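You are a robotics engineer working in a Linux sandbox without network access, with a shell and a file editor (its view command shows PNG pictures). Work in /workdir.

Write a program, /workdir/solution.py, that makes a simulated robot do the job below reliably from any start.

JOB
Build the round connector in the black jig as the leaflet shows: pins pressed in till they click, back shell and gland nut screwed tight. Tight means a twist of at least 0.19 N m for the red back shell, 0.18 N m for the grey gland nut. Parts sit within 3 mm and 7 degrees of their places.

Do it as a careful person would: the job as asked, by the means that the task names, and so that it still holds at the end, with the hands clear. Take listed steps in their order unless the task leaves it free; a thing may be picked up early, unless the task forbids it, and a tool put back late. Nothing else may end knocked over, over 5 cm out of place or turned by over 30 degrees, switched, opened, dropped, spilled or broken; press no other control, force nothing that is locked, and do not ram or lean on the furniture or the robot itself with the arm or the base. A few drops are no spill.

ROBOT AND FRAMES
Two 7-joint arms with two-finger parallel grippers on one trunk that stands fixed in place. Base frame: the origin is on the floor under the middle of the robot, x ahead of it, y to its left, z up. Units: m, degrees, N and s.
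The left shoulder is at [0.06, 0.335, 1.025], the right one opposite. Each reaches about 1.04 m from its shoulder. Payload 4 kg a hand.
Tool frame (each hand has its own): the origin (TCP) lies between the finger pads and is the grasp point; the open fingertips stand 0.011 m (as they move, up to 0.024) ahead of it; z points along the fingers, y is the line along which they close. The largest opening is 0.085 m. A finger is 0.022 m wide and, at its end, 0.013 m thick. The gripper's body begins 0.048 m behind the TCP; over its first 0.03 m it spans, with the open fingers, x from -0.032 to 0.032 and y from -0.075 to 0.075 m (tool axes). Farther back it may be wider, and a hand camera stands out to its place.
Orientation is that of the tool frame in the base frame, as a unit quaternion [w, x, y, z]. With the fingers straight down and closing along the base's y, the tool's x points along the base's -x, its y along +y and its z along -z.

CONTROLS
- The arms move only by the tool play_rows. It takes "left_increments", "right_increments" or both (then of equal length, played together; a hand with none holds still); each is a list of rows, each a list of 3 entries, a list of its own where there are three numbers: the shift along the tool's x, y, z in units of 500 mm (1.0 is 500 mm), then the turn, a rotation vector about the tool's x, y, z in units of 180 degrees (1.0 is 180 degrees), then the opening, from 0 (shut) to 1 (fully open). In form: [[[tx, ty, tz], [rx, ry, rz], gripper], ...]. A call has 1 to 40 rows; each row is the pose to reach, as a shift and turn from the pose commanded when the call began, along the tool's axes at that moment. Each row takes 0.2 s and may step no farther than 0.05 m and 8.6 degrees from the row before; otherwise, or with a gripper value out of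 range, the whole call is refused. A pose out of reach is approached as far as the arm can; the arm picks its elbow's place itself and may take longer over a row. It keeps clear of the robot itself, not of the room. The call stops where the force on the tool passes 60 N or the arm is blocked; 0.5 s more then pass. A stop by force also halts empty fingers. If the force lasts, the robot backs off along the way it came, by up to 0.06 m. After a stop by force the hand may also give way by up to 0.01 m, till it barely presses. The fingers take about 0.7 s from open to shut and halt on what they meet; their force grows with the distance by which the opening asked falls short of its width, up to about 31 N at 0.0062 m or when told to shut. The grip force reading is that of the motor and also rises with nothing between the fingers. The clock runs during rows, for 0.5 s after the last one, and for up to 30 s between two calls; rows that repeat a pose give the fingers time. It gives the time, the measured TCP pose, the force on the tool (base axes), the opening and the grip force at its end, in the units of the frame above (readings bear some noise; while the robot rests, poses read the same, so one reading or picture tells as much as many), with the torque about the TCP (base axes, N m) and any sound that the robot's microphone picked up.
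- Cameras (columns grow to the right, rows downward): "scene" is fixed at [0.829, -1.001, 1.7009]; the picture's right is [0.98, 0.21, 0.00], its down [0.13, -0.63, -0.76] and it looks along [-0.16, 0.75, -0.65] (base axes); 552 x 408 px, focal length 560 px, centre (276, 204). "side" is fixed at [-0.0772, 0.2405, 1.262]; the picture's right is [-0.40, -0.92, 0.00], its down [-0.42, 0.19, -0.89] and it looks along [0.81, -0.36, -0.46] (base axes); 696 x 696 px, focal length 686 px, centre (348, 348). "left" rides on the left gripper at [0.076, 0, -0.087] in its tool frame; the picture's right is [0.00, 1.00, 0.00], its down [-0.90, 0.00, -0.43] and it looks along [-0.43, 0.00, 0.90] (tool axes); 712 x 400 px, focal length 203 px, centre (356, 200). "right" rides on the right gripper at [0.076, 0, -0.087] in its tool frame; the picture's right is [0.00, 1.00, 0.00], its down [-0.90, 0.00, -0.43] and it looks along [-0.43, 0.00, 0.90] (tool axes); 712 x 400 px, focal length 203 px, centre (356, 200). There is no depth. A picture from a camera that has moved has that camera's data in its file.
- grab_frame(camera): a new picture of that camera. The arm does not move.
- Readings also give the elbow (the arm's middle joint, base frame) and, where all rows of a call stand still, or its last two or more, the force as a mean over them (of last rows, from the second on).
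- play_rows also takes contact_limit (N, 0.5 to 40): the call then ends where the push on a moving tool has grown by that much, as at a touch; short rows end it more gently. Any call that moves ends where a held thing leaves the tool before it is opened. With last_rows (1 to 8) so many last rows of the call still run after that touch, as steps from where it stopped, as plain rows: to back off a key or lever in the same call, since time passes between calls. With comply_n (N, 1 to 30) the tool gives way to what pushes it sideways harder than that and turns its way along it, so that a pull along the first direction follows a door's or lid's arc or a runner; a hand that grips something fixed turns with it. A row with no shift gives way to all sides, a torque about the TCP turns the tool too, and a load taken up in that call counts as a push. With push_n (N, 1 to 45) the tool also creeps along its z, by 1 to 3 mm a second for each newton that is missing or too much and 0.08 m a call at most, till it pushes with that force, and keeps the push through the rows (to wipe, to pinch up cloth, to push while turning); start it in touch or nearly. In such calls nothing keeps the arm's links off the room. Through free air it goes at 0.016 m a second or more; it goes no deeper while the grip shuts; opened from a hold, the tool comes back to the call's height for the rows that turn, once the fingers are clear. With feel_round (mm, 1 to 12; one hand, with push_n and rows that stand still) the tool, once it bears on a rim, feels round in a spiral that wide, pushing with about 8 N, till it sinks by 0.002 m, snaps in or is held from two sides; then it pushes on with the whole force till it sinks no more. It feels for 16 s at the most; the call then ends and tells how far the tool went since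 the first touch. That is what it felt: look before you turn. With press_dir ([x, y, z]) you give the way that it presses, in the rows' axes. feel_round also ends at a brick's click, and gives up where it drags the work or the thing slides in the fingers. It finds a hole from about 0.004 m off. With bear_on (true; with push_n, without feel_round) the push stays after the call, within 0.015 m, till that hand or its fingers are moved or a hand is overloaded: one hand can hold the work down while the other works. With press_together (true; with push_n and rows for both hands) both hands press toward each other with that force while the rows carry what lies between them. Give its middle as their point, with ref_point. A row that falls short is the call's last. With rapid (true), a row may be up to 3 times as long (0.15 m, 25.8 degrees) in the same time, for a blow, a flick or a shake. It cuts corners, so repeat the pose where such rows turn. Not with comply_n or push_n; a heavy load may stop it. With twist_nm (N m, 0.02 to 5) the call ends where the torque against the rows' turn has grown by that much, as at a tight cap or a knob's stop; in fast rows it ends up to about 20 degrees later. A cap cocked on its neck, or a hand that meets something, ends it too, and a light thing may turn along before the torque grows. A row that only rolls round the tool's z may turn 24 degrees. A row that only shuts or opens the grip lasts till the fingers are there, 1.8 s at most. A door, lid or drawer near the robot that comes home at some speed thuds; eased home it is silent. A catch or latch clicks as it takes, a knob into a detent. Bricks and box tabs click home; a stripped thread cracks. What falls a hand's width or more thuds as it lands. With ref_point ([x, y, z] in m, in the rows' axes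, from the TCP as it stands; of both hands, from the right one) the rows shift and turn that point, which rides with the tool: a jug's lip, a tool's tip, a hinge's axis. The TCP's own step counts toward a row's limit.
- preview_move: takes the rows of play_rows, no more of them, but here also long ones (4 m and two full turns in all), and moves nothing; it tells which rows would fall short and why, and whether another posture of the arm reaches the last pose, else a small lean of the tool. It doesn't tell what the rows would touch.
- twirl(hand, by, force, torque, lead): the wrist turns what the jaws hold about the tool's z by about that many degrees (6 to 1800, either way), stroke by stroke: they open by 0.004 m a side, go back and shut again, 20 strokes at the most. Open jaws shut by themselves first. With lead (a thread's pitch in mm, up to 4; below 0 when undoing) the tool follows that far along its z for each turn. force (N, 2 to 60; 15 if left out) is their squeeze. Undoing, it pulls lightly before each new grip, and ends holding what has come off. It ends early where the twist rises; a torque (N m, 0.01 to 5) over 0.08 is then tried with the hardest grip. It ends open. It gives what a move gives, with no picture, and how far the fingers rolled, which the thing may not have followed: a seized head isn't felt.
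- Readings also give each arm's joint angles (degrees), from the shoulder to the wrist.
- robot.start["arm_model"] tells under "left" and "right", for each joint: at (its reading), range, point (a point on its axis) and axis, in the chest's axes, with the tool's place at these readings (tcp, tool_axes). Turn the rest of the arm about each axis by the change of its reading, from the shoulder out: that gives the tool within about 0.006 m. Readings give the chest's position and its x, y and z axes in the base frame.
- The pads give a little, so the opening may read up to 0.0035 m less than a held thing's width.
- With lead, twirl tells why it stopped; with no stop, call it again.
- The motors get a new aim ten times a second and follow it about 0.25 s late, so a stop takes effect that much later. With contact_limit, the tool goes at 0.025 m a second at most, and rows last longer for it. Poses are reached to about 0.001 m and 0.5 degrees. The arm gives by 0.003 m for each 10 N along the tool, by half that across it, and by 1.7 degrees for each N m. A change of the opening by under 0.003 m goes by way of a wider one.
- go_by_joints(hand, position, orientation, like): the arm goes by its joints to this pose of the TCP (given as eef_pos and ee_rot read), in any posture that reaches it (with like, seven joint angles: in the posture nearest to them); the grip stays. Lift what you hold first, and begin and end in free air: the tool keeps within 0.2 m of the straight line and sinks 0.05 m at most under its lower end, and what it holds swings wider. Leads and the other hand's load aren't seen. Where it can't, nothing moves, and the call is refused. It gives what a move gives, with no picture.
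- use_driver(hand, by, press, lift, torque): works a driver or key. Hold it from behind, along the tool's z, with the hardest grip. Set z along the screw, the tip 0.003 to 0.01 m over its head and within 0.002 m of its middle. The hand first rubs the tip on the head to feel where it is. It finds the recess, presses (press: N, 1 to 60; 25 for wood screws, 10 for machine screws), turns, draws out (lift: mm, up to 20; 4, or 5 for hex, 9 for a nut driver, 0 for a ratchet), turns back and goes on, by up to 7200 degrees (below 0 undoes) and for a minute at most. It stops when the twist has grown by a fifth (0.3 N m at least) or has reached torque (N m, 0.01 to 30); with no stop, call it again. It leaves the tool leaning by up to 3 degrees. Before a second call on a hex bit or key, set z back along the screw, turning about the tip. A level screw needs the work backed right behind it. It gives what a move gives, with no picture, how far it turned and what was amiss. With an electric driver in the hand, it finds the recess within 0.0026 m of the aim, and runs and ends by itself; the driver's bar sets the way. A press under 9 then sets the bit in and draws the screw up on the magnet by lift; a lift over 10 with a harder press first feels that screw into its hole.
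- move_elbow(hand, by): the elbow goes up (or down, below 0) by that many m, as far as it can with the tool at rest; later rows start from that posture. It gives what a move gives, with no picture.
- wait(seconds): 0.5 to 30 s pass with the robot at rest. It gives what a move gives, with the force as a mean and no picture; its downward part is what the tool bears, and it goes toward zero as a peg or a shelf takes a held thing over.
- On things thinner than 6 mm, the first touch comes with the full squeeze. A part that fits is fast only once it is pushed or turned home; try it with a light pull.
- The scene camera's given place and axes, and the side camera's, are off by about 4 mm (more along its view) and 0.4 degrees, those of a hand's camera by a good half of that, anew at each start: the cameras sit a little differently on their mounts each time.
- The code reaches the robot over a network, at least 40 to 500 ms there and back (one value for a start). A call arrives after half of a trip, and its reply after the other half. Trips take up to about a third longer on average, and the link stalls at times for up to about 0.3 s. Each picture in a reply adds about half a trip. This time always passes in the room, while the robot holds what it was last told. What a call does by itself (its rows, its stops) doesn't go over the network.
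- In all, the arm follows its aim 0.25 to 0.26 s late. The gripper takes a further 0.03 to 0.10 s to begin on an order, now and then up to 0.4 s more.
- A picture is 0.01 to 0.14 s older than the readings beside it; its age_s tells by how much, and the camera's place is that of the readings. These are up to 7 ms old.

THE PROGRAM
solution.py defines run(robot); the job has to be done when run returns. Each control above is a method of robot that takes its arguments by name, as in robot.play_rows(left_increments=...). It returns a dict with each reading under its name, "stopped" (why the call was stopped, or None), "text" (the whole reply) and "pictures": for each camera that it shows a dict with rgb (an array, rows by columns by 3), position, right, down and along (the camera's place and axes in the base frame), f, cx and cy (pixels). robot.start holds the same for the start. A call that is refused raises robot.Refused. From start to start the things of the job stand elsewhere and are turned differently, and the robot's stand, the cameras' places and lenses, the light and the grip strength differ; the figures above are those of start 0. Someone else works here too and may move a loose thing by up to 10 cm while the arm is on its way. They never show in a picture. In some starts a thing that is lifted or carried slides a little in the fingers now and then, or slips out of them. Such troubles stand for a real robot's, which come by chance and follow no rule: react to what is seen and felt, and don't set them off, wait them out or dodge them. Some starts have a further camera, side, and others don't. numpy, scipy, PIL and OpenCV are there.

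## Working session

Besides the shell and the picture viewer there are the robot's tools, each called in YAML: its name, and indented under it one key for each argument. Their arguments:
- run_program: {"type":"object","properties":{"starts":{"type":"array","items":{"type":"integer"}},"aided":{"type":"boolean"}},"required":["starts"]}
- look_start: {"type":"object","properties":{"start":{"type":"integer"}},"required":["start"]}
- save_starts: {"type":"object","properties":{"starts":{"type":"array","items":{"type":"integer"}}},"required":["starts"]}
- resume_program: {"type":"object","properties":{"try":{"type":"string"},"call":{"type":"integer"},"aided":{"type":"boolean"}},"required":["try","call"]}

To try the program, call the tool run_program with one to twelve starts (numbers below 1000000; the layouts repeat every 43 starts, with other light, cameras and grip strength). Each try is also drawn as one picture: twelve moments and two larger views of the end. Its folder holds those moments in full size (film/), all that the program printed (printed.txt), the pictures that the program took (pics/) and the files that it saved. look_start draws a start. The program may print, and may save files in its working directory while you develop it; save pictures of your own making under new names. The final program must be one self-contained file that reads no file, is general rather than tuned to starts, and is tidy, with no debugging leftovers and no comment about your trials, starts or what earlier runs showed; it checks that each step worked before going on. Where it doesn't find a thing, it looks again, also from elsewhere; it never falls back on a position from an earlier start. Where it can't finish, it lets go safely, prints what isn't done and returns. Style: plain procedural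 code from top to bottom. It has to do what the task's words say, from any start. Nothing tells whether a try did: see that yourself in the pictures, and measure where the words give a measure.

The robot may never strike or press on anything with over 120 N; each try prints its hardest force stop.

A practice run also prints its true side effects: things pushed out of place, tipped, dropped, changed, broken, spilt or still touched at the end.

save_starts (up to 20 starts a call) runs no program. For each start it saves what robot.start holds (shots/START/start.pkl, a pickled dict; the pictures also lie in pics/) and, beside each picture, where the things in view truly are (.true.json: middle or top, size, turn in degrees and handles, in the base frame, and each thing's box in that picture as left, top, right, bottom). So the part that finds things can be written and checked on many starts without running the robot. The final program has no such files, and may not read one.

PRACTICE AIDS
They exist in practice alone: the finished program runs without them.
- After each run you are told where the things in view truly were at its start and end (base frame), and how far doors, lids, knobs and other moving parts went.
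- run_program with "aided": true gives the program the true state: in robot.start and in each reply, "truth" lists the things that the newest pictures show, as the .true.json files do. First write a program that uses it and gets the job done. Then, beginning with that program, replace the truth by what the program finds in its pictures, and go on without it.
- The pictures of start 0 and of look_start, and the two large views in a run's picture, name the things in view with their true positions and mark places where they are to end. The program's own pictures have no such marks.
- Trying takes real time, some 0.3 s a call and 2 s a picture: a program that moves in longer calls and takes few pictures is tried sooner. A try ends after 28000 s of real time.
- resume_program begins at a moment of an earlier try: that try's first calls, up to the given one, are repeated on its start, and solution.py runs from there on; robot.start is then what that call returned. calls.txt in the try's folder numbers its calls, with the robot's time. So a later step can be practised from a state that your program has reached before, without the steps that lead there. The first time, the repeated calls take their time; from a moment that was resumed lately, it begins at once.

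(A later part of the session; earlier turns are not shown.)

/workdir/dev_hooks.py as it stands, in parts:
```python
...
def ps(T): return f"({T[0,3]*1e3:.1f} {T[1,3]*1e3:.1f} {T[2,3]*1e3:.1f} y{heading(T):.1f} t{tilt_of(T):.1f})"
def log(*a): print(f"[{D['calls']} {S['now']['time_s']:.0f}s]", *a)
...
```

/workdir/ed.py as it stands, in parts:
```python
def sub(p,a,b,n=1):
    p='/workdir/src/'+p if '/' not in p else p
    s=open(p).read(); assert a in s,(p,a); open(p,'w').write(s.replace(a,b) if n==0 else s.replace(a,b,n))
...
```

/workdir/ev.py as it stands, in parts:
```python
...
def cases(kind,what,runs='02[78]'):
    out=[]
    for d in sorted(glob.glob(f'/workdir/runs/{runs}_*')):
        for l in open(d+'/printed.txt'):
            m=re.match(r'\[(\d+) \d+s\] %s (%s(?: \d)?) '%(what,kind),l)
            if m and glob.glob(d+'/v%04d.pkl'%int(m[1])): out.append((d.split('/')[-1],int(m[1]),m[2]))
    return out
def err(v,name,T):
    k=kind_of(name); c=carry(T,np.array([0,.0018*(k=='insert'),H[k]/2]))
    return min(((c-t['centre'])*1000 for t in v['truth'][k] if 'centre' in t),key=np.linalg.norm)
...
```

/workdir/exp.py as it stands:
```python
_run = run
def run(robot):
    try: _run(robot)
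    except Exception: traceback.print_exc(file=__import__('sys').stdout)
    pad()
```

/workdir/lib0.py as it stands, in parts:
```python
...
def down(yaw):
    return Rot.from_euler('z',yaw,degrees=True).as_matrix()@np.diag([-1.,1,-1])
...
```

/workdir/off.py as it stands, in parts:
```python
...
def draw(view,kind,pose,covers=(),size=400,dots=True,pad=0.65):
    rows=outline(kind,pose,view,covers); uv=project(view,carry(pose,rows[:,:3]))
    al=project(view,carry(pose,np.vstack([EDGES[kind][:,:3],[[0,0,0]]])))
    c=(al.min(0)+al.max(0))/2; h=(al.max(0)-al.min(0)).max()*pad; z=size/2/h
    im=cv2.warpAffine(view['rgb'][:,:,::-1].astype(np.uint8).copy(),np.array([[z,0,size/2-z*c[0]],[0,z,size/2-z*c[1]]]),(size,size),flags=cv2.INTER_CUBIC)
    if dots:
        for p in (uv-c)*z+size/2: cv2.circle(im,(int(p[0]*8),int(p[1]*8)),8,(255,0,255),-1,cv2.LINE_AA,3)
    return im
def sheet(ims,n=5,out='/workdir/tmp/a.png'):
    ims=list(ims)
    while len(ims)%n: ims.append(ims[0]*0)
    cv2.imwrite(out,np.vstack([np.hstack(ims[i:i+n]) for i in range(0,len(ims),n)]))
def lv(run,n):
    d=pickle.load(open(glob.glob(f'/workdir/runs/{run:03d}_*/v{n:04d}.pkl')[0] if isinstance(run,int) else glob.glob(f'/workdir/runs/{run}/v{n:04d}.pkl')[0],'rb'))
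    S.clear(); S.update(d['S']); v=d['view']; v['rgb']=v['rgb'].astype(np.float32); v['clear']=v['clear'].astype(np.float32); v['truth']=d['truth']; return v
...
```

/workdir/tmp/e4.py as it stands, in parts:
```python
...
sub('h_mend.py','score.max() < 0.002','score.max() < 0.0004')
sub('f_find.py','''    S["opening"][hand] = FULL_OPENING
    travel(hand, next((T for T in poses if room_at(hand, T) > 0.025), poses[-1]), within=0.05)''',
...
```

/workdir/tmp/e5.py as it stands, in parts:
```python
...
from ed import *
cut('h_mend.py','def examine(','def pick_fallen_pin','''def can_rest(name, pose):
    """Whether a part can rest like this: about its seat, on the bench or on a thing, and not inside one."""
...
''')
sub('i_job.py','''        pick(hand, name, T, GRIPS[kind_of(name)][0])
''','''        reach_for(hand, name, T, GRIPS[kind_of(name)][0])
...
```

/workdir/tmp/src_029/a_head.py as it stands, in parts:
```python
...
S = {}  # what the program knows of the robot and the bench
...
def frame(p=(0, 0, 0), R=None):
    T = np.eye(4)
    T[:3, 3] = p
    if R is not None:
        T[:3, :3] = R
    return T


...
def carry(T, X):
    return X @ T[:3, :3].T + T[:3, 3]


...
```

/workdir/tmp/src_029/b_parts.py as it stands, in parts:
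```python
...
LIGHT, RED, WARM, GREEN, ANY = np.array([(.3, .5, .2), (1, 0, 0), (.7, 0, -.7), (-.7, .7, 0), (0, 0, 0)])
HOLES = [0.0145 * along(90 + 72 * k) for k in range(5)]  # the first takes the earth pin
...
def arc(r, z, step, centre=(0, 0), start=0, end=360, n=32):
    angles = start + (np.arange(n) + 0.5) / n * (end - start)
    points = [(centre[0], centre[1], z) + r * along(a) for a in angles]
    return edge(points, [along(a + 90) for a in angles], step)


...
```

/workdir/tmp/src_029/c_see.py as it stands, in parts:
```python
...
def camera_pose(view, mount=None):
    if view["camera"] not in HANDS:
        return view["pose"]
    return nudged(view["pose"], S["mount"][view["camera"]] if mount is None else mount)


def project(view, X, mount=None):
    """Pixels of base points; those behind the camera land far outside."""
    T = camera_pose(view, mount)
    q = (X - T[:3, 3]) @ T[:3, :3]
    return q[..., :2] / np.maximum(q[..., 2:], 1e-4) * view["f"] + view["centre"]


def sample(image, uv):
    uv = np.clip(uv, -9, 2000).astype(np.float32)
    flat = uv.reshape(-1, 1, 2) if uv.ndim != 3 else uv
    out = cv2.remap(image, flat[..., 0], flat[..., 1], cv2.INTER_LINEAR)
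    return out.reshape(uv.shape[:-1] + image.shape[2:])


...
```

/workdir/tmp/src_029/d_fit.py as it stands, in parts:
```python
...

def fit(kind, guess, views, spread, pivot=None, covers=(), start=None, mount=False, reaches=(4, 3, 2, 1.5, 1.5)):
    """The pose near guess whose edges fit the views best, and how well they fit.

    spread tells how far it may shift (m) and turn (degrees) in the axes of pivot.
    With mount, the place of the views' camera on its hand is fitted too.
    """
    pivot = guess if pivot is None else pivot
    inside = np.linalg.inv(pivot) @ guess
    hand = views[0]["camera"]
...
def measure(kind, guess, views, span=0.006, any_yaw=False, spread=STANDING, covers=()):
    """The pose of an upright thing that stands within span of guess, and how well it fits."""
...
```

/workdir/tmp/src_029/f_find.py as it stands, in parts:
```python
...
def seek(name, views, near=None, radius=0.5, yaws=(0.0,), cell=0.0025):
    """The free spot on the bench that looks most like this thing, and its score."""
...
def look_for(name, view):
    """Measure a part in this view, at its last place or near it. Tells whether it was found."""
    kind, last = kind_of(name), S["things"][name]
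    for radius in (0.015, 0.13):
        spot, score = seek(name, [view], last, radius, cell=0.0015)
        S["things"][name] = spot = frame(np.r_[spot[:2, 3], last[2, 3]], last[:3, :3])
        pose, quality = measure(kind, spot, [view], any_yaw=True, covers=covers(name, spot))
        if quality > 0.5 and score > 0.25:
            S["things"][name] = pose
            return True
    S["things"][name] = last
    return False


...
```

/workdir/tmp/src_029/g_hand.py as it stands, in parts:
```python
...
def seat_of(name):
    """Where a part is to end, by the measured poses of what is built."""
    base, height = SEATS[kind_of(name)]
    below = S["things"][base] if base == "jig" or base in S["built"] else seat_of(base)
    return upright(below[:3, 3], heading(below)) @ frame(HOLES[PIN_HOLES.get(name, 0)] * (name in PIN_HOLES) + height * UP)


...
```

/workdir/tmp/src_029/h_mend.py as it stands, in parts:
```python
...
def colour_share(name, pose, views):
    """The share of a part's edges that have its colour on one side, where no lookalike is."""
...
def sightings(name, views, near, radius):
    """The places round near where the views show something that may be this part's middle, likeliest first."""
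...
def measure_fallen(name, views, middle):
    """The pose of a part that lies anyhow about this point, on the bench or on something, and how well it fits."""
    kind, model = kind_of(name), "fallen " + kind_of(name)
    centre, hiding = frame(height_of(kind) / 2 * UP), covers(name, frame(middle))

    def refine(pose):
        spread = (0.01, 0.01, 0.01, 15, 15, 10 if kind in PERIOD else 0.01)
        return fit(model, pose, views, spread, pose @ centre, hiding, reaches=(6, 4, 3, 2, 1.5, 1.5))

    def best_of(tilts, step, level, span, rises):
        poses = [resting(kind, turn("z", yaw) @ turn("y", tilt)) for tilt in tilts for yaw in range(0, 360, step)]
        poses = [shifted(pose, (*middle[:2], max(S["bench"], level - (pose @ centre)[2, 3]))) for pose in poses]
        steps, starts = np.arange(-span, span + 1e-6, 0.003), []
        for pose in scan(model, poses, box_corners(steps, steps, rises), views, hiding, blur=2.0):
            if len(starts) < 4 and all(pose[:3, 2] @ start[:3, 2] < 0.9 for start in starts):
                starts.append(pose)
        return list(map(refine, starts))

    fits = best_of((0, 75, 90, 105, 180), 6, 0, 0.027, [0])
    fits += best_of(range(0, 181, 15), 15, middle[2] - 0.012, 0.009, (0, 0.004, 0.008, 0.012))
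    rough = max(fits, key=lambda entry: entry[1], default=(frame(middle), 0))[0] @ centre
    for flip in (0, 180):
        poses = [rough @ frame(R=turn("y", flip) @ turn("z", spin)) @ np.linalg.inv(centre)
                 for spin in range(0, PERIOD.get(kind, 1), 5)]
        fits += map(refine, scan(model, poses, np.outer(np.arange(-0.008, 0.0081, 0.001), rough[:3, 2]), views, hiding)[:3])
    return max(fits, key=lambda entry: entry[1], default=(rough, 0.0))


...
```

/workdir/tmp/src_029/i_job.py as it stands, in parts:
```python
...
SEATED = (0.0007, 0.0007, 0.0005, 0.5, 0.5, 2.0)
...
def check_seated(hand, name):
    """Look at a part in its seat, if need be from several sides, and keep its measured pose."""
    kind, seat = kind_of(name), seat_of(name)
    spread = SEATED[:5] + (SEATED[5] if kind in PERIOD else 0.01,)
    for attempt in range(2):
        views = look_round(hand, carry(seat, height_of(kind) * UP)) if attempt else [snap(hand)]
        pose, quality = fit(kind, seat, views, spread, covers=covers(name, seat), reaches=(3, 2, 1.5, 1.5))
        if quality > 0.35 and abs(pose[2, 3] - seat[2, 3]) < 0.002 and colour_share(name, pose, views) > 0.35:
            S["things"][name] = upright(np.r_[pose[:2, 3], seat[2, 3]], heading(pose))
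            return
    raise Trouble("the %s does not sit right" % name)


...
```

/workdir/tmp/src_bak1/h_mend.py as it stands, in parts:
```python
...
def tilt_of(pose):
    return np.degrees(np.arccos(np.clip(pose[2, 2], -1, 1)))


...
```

View /workdir/tmp/a.png

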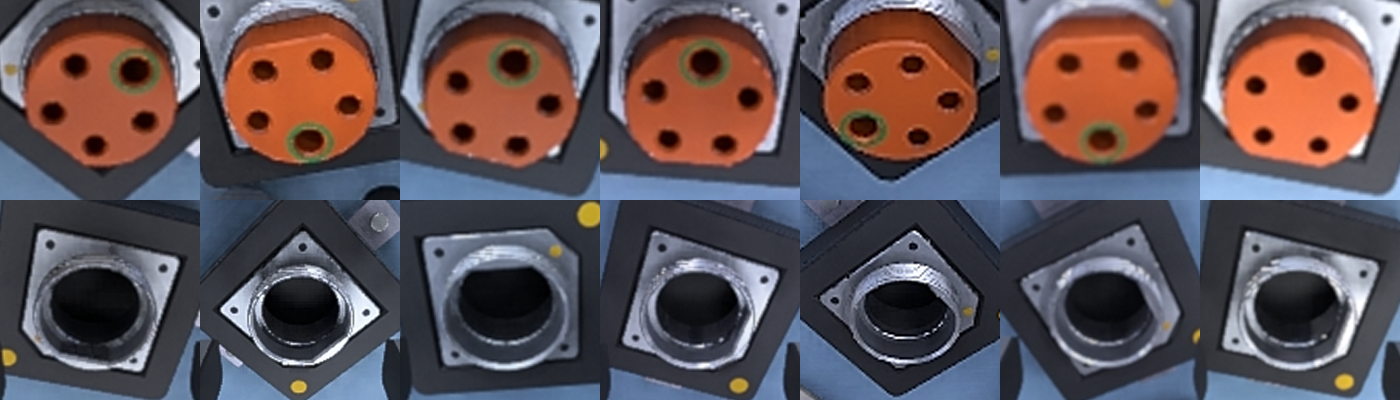

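```bash
cd /workdir && python - <<'E'
from ed import *
sub('d_fit.py','''def fit(kind, guess,''','''def ring_share(pose, views):
    """The share of the green ring on the insert's top that the best view shows where this pose puts it."""
    shares = [0.0]
    for view in views:
        if carry(np.linalg.inv(pose), camera_pose(view)[:3, 3])[2] > 0.04:
            ring, face = (np.log(sample(view["rgb"], project(view, carry(pose, arc(r, .026, ANY, centre)[:, :3]))) + 4)
                          for r, centre in ((.006, HOLES[0]), (.003, (0, 0))))
            greener = (ring - np.median(face, axis=0)) @ (-1, 1, 0)
            shares.append(np.mean((greener > 0.25) & (ring[:, 1] > ring[:, 2] + 0.1)))
    return max(shares)


def top_up(name, pose, views):
    """False for an insert that shows no green ring: by its edges alone it looks the same upside down."""
    return name != "insert" or ring_share(pose, views) > 0.3


def fit(kind, guess,''')
sub('f_find.py','if quality > 0.5 and score > 0.25:','if quality > 0.5 and score > 0.25 and top_up(name, pose, [view]):')
sub('i_job.py','''        if quality > 0.35 and abs(pose[2, 3] - seat[2, 3]) < 0.002 and colour_share(name, pose, views) > 0.35:
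''','''        if (quality > 0.35 and abs(pose[2, 3] - seat[2, 3]) < 0.002 and colour_share(name, pose, views) > 0.35
                and top_up(name, pose, views)):
''')
sub('h_mend.py','''    return max(fits, key=lambda entry: entry[1], default=(rough, 0.0))
''','''    return max(fits, key=merit, default=(rough, 0.0))
''')
sub('h_mend.py','''    def best_of(tilts''','''    def merit(entry):
        pose, quality = entry
        as_laid = tilt_of(S["things"][name]) > 12 and pose[:3, 2] @ S["things"][name][:3, 2] > 0.8
        return quality + 0.1 * as_laid + (0.2 * ring_share(pose, views) if name == "insert" else 0)

    def best_of(tilts''')
E
cat fallen.py | head -50; cat > t2.py <<'E'
from ev import *
for what in ('look_for','seated'):
    out=[]
    for r,n,name in cases('insert',what,'02[789]'):
        v=lv(r,n); T=S['things'][name] if what=='look_for' else seat_of(name)
        if what=='look_for':
            spot=seek(name,[v],T,0.015,cell=0.0015)[0]; pose,q=measure('insert',frame(np.r_[spot[:2,3],S['bench']]),[v],any_yaw=True)
        else: pose,q=fit('insert',T,[v],SEATED)
        if np.linalg.norm(err(v,name,pose))<8: out.append((round(float(ring_share(pose,[v])),2),round(float(q),2),v['truth']['insert'][0]['tilt']))
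    print(what,len(out),sorted(out)[:8])
E
python t2.py
```

```text
from off import *
CASES=[('017_start7',35,'earth'),('017_start7',59,'brass 1'),('017_start7',81,'brass 4'),('017_start7',105,'nut'),('017_start3',97,'seal'),
('018_start7',31,'insert'),('021_start7',52,'nut'),('021_start7',96,'back'),('021_start7',123,'back'),('021_start7',170,'ring'),('021_start7',193,'spacer'),('021_start7',222,'seal'),('016_start2',20,'shell')]
def load(run,n0,name):
    ns=[n for n in range(n0+1,n0+9) if glob.glob(f'/workdir/runs/{run}/v{n:04d}.pkl')]
    views=[lv(run,n) for n in ns]; views=[v for v in views if v['camera'] in HANDS]
    ts=[t for t in views[-1]['truth'][kind_of(name)] if 'centre' in t]
    t=max(ts,key=lambda t:t['tilt']) if name!='brass 4' else min(ts,key=lambda t:np.linalg.norm(np.array(t['centre'])-(.549,.07,.75)))
    return views,t,ns
look_for 52 [(0.0, 0.63, 180), (0.0, 0.64, 180), (1.0, 0.61, 8), (1.0, 0.71, 0), (1.0, 0.71, 0), (1.0, 0.72, 0), (1.0, 0.73, 0), (1.0, 0.73, 0)]
seated 30 [(0.0, 0.55, 180), (1.0, 0.76, 0), (1.0, 0.78, 0), (1.0, 0.8, 0), (1.0, 0.8, 0), (1.0, 0.8, 0), (1.0, 0.81, 0), (1.0, 0.81, 0)]
```

```bash
cd /workdir && cat > t2.py <<'E'
from ev import *
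ims=[]
for kind in ('shell','insert'):
  for r,n,name in cases(kind,'fallen','029'):
    fs=sorted(int(f[-8:-4]) for f in glob.glob(f'runs/{r}/v*.pkl')); fs=[f for f in fs if f<=n][-4:]
    views=[lv(r,f) for f in fs]; t=views[-1]['truth'][kind][0]
    if t['tilt'] in (0,180) or np.linalg.norm(camera_pose(views[-1])[:2,3]-t['centre'][:2])>.12: continue
    c=np.array(t['centre']); pose,q=measure_fallen(name,views,(sightings(name,views,c,.04)+[c])[0])
    print(r,n,kind,ps(pose),round(q,2),'axis',pose[:3,2],'last',S['things'][name][:3,2],t,ring_share(pose,views) if kind=='insert' else '')
    ims+=[draw(v,'fallen '+kind,pose,size=200,dots=d,pad=.7) for d in (0,1) for v in views]
sheet(ims,8)
E
python t2.py
```

```text
Traceback (most recent call last):
  File "/workdir/t2.py", line 11, in <module>
    sheet(ims,8)
    ~~~~~^^^^^^^
  File "/workdir/off.py", line 20, in sheet
    cv2.imwrite(out,np.vstack([np.hstack(ims[i:i+n]) for i in range(0,len(ims),n)]))
                    ~~~~~~~~~^^^^^^^^^^^^^^^^^^^^^^^^^^^^^^^^^^^^^^^^^^^^^^^^^^^^^^
ValueError: need at least one array to concatenate
```

View /workdir/tmp/a.png

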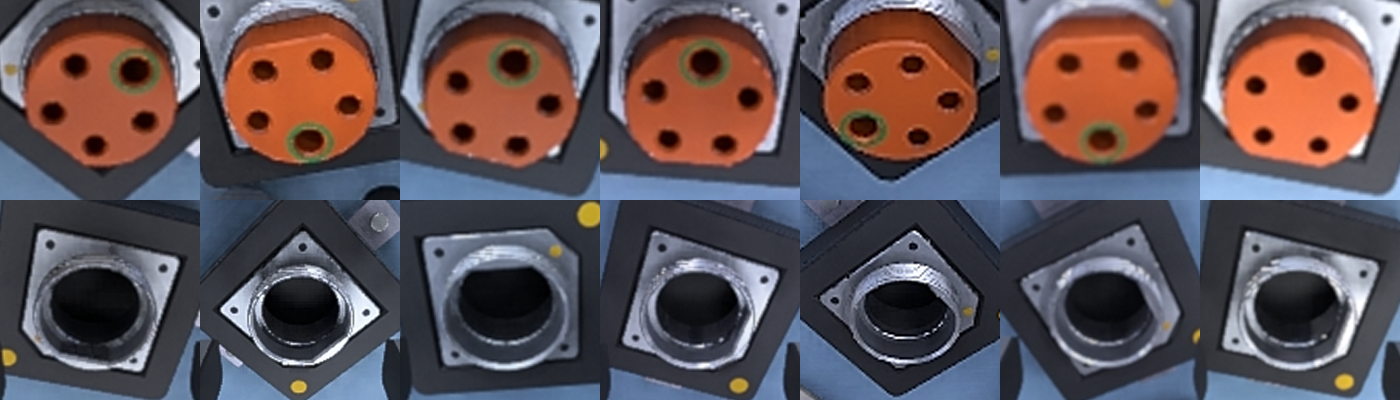

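```bash
cd /workdir && sed -i 's/>.12: continue/>.2: continue/' t2.py && python t2.py
```

```text
029_start25 49 shell (400.00 146.57 767.34 yaw 92.7 tilt 82.2) 0.5 axis [ 0.05 -0.99  0.14] last [-0. -0.  1.] {'name': 'flanged shell', 'centre': [0.401, 0.128, 0.77], 'size': [0.06, 0.06, 0.038], 'yaw': 92.0, 'tilt': 82, 'foot_top_z': [0.737, 0.802]} 
029_start26 51 shell (474.51 248.52 772.02 yaw -160.1 tilt 95.9) 0.35 axis [ 0.96  0.27 -0.1 ] last [-0.01  0.    1.  ] {'name': 'flanged shell', 'centre': [0.492, 0.254, 0.772], 'size': [0.06, 0.06, 0.038], 'yaw': -68.0, 'tilt': 71, 'foot_top_z': [0.725, 0.818]} 
029_start28 40 shell (567.57 -68.36 761.71 yaw -44.8 tilt 26.5) 0.57 axis [0.34 0.29 0.9 ] last [ 0. -0.  1.] {'name': 'flanged shell', 'centre': [0.574, -0.063, 0.778], 'size': [0.06, 0.06, 0.038], 'yaw': -46.0, 'tilt': 26, 'foot_top_z': [0.747, 0.808]} 
029_start30 45 shell (605.58 91.23 743.14 yaw -38.0 tilt 4.9) 0.56 axis [-0.08  0.03  1.  ] last [0. 0. 1.] {'name': 'flanged shell', 'centre': [0.604, 0.092, 0.762], 'size': [0.06, 0.06, 0.038], 'yaw': -38.0, 'tilt': 6, 'foot_top_z': [0.739, 0.784]} 
029_start30 61 shell (605.72 91.30 742.90 yaw -37.9 tilt 5.4) 0.62 axis [-0.09  0.03  1.  ] last [0. 0. 1.] {'name': 'flanged shell', 'centre': [0.604, 0.092, 0.762], 'size': [0.06, 0.06, 0.038], 'yaw': -38.0, 'tilt': 6, 'foot_top_z': [0.739, 0.784]} 
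029_start31 68 shell (445.61 54.72 771.36 yaw 16.3 tilt 90.3) 0.54 axis [-0.5   0.86 -0.01] last [-0.5   0.87 -0.  ] {'name': 'flanged shell', 'centre': [0.436, 0.071, 0.77], 'size': [0.06, 0.06, 0.038], 'yaw': -74.0, 'tilt': 90, 'foot_top_z': [0.74, 0.8]} 
029_start25 184 insert (718.31 -169.86 767.34 yaw 89.6 tilt 100.5) 0.34 axis [ 0.15  0.97 -0.18] last [ 0.17  0.98 -0.  ] {'name': 'orange insert', 'centre': [0.719, -0.156, 0.762], 'size': [0.045, 0.042, 0.026], 'yaw': -10.0, 'tilt': 90, 'foot_top_z': [0.732, 0.792]} 0.03125
029_start30 113 insert (607.32 79.10 743.07 yaw -28.8 tilt 7.1) 0.73 axis [-0.12 -0.02  0.99] last [ 0.   -0.01  1.  ] {'name': 'orange insert', 'centre': [0.607, 0.08, 0.756], 'size': [0.045, 0.042, 0.026], 'yaw': -29.0, 'tilt': 8, 'foot_top_z': [0.739, 0.773]} 1.0
029_start30 129 insert (607.16 79.25 743.13 yaw -28.6 tilt 6.8) 0.74 axis [-0.11 -0.03  0.99] last [ 0.   -0.01  1.  ] {'name': 'orange insert', 'centre': [0.607, 0.08, 0.756], 'size': [0.045, 0.042, 0.026], 'yaw': -29.0, 'tilt': 8, 'foot_top_z': [0.739, 0.773]} 1.0
```

View /workdir/tmp/a.png

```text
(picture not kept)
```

```bash
cd /workdir && grep -n "def measure_fallen" -A34 src/h_mend.py
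```

```text
93:def measure_fallen(name, views, middle):
94-    """The pose of a part that lies anyhow about this point, on the bench or on something, and how well it fits."""
95-    kind, model = kind_of(name), "fallen " + kind_of(name)
96-    centre, hiding = frame(height_of(kind) / 2 * UP), covers(name, frame(middle))
97-
98-    def refine(pose):
99-        spread = (0.01, 0.01, 0.01, 15, 15, 10 if kind in PERIOD else 0.01)
100-        return fit(model, pose, views, spread, pose @ centre, hiding, reaches=(6, 4, 3, 2, 1.5, 1.5))
101-
102-    def merit(entry):
103-        pose, quality = entry
104-        as_laid = tilt_of(S["things"][name]) > 12 and pose[:3, 2] @ S["things"][name][:3, 2] > 0.8
105-        return quality + 0.1 * as_laid + (0.2 * ring_share(pose, views) if name == "insert" else 0)
106-
107-    def best_of(tilts, step, level, span, rises):
108-        poses = [resting(kind, turn("z", yaw) @ turn("y", tilt)) for tilt in tilts for yaw in range(0, 360, step)]
109-        poses = [shifted(pose, (*middle[:2], max(S["bench"], level - (pose @ centre)[2, 3]))) for pose in poses]
110-        steps, starts = np.arange(-span, span + 1e-6, 0.003), []
111-        for pose in scan(model, poses, box_corners(steps, steps, rises), views, hiding, blur=2.0):
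112-            if len(starts) < 4 and all(pose[:3, 2] @ start[:3, 2] < 0.9 for start in starts):
113-                starts.append(pose)
114-        return list(map(refine, starts))
115-
116-    fits = best_of((0, 75, 90, 105, 180), 6, 0, 0.027, [0])
117-    fits += best_of(range(0, 181, 15), 15, middle[2] - 0.012, 0.009, (0, 0.004, 0.008, 0.012))
118-    rough = max(fits, key=lambda entry: entry[1], default=(frame(middle), 0))[0] @ centre
119-    for flip in (0, 180):
120-        poses = [rough @ frame(R=turn("y", flip) @ turn("z", spin)) @ np.linalg.inv(centre)
121-                 for spin in range(0, PERIOD.get(kind, 1), 5)]
122-        fits += map(refine, scan(model, poses, np.outer(np.arange(-0.008, 0.0081, 0.001), rough[:3, 2]), views, hiding)[:3])
123-    return max(fits, key=merit, default=(rough, 0.0))
124-
125-
126-def settled(name, pose, views):
127-    """A measured pose, made exact where the part rests on the bench on an end or on its side."""
```

```bash
cd /workdir && ls && wc -l src/*.py && cat build.py && cat t2.py
```

```text
brief.sh
build.py
cal0.py
chaos.py
chaos_loose.py
chaos_pins.py
data.py
dev_hooks.py
dims.py
ed.py
ev.py
exp.py
exp1.py
exp2.py
exp3.py
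exp4.py
exp5.py
fallen.py
heldset.py
lib0.py
meas.py
odd.sh
off.py
pics
rect.py
runs
sheet.py
shots
show.sh
solution.py
src
start0
t.py
t2.py
tmp
  104 src/a_head.py
  140 src/b_parts.py
  201 src/c_see.py
  183 src/d_fit.py
  311 src/e_move.py
  138 src/f_find.py
  271 src/g_hand.py
  349 src/h_mend.py
  234 src/i_job.py
 1931 total
"""build.py [exp.py [statefile]] : final if no args"""
import sys,glob,base64,zlib,re
code=''.join(open(f).read()+'\n' for f in sorted(glob.glob('/workdir/src/[a-z]_*.py'))).rstrip()+'\n'
if len(sys.argv)>1:
    code+=open('/workdir/dev_hooks.py').read()
    if len(sys.argv)>2:
        code+=f"\nSTATE={base64.b64encode(zlib.compress(open(sys.argv[2],'rb').read())).decode()!r}\nCALL={int(re.findall(r'state_([0-9]+)',sys.argv[2])[0])}\n"
    code+='\n'+open(sys.argv[1]).read()
compile(code,'solution.py','exec')
open('/workdir/solution.py','w').write(code)
from ev import *
ims=[]
for kind in ('shell','insert'):
  for r,n,name in cases(kind,'fallen','029'):
    fs=sorted(int(f[-8:-4]) for f in glob.glob(f'runs/{r}/v*.pkl')); fs=[f for f in fs if f<=n][-4:]
    views=[lv(r,f) for f in fs]; t=views[-1]['truth'][kind][0]
    if t['tilt'] in (0,180) or np.linalg.norm(camera_pose(views[-1])[:2,3]-t['centre'][:2])>.2: continue
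    c=np.array(t['centre']); pose,q=measure_fallen(name,views,(sightings(name,views,c,.04)+[c])[0])
    print(r,n,kind,ps(pose),round(q,2),'axis',pose[:3,2],'last',S['things'][name][:3,2],t,ring_share(pose,views) if kind=='insert' else '')
    ims+=[draw(v,'fallen '+kind,pose,size=200,dots=d,pad=.7) for d in (0,1) for v in views]
sheet(ims,8)
```

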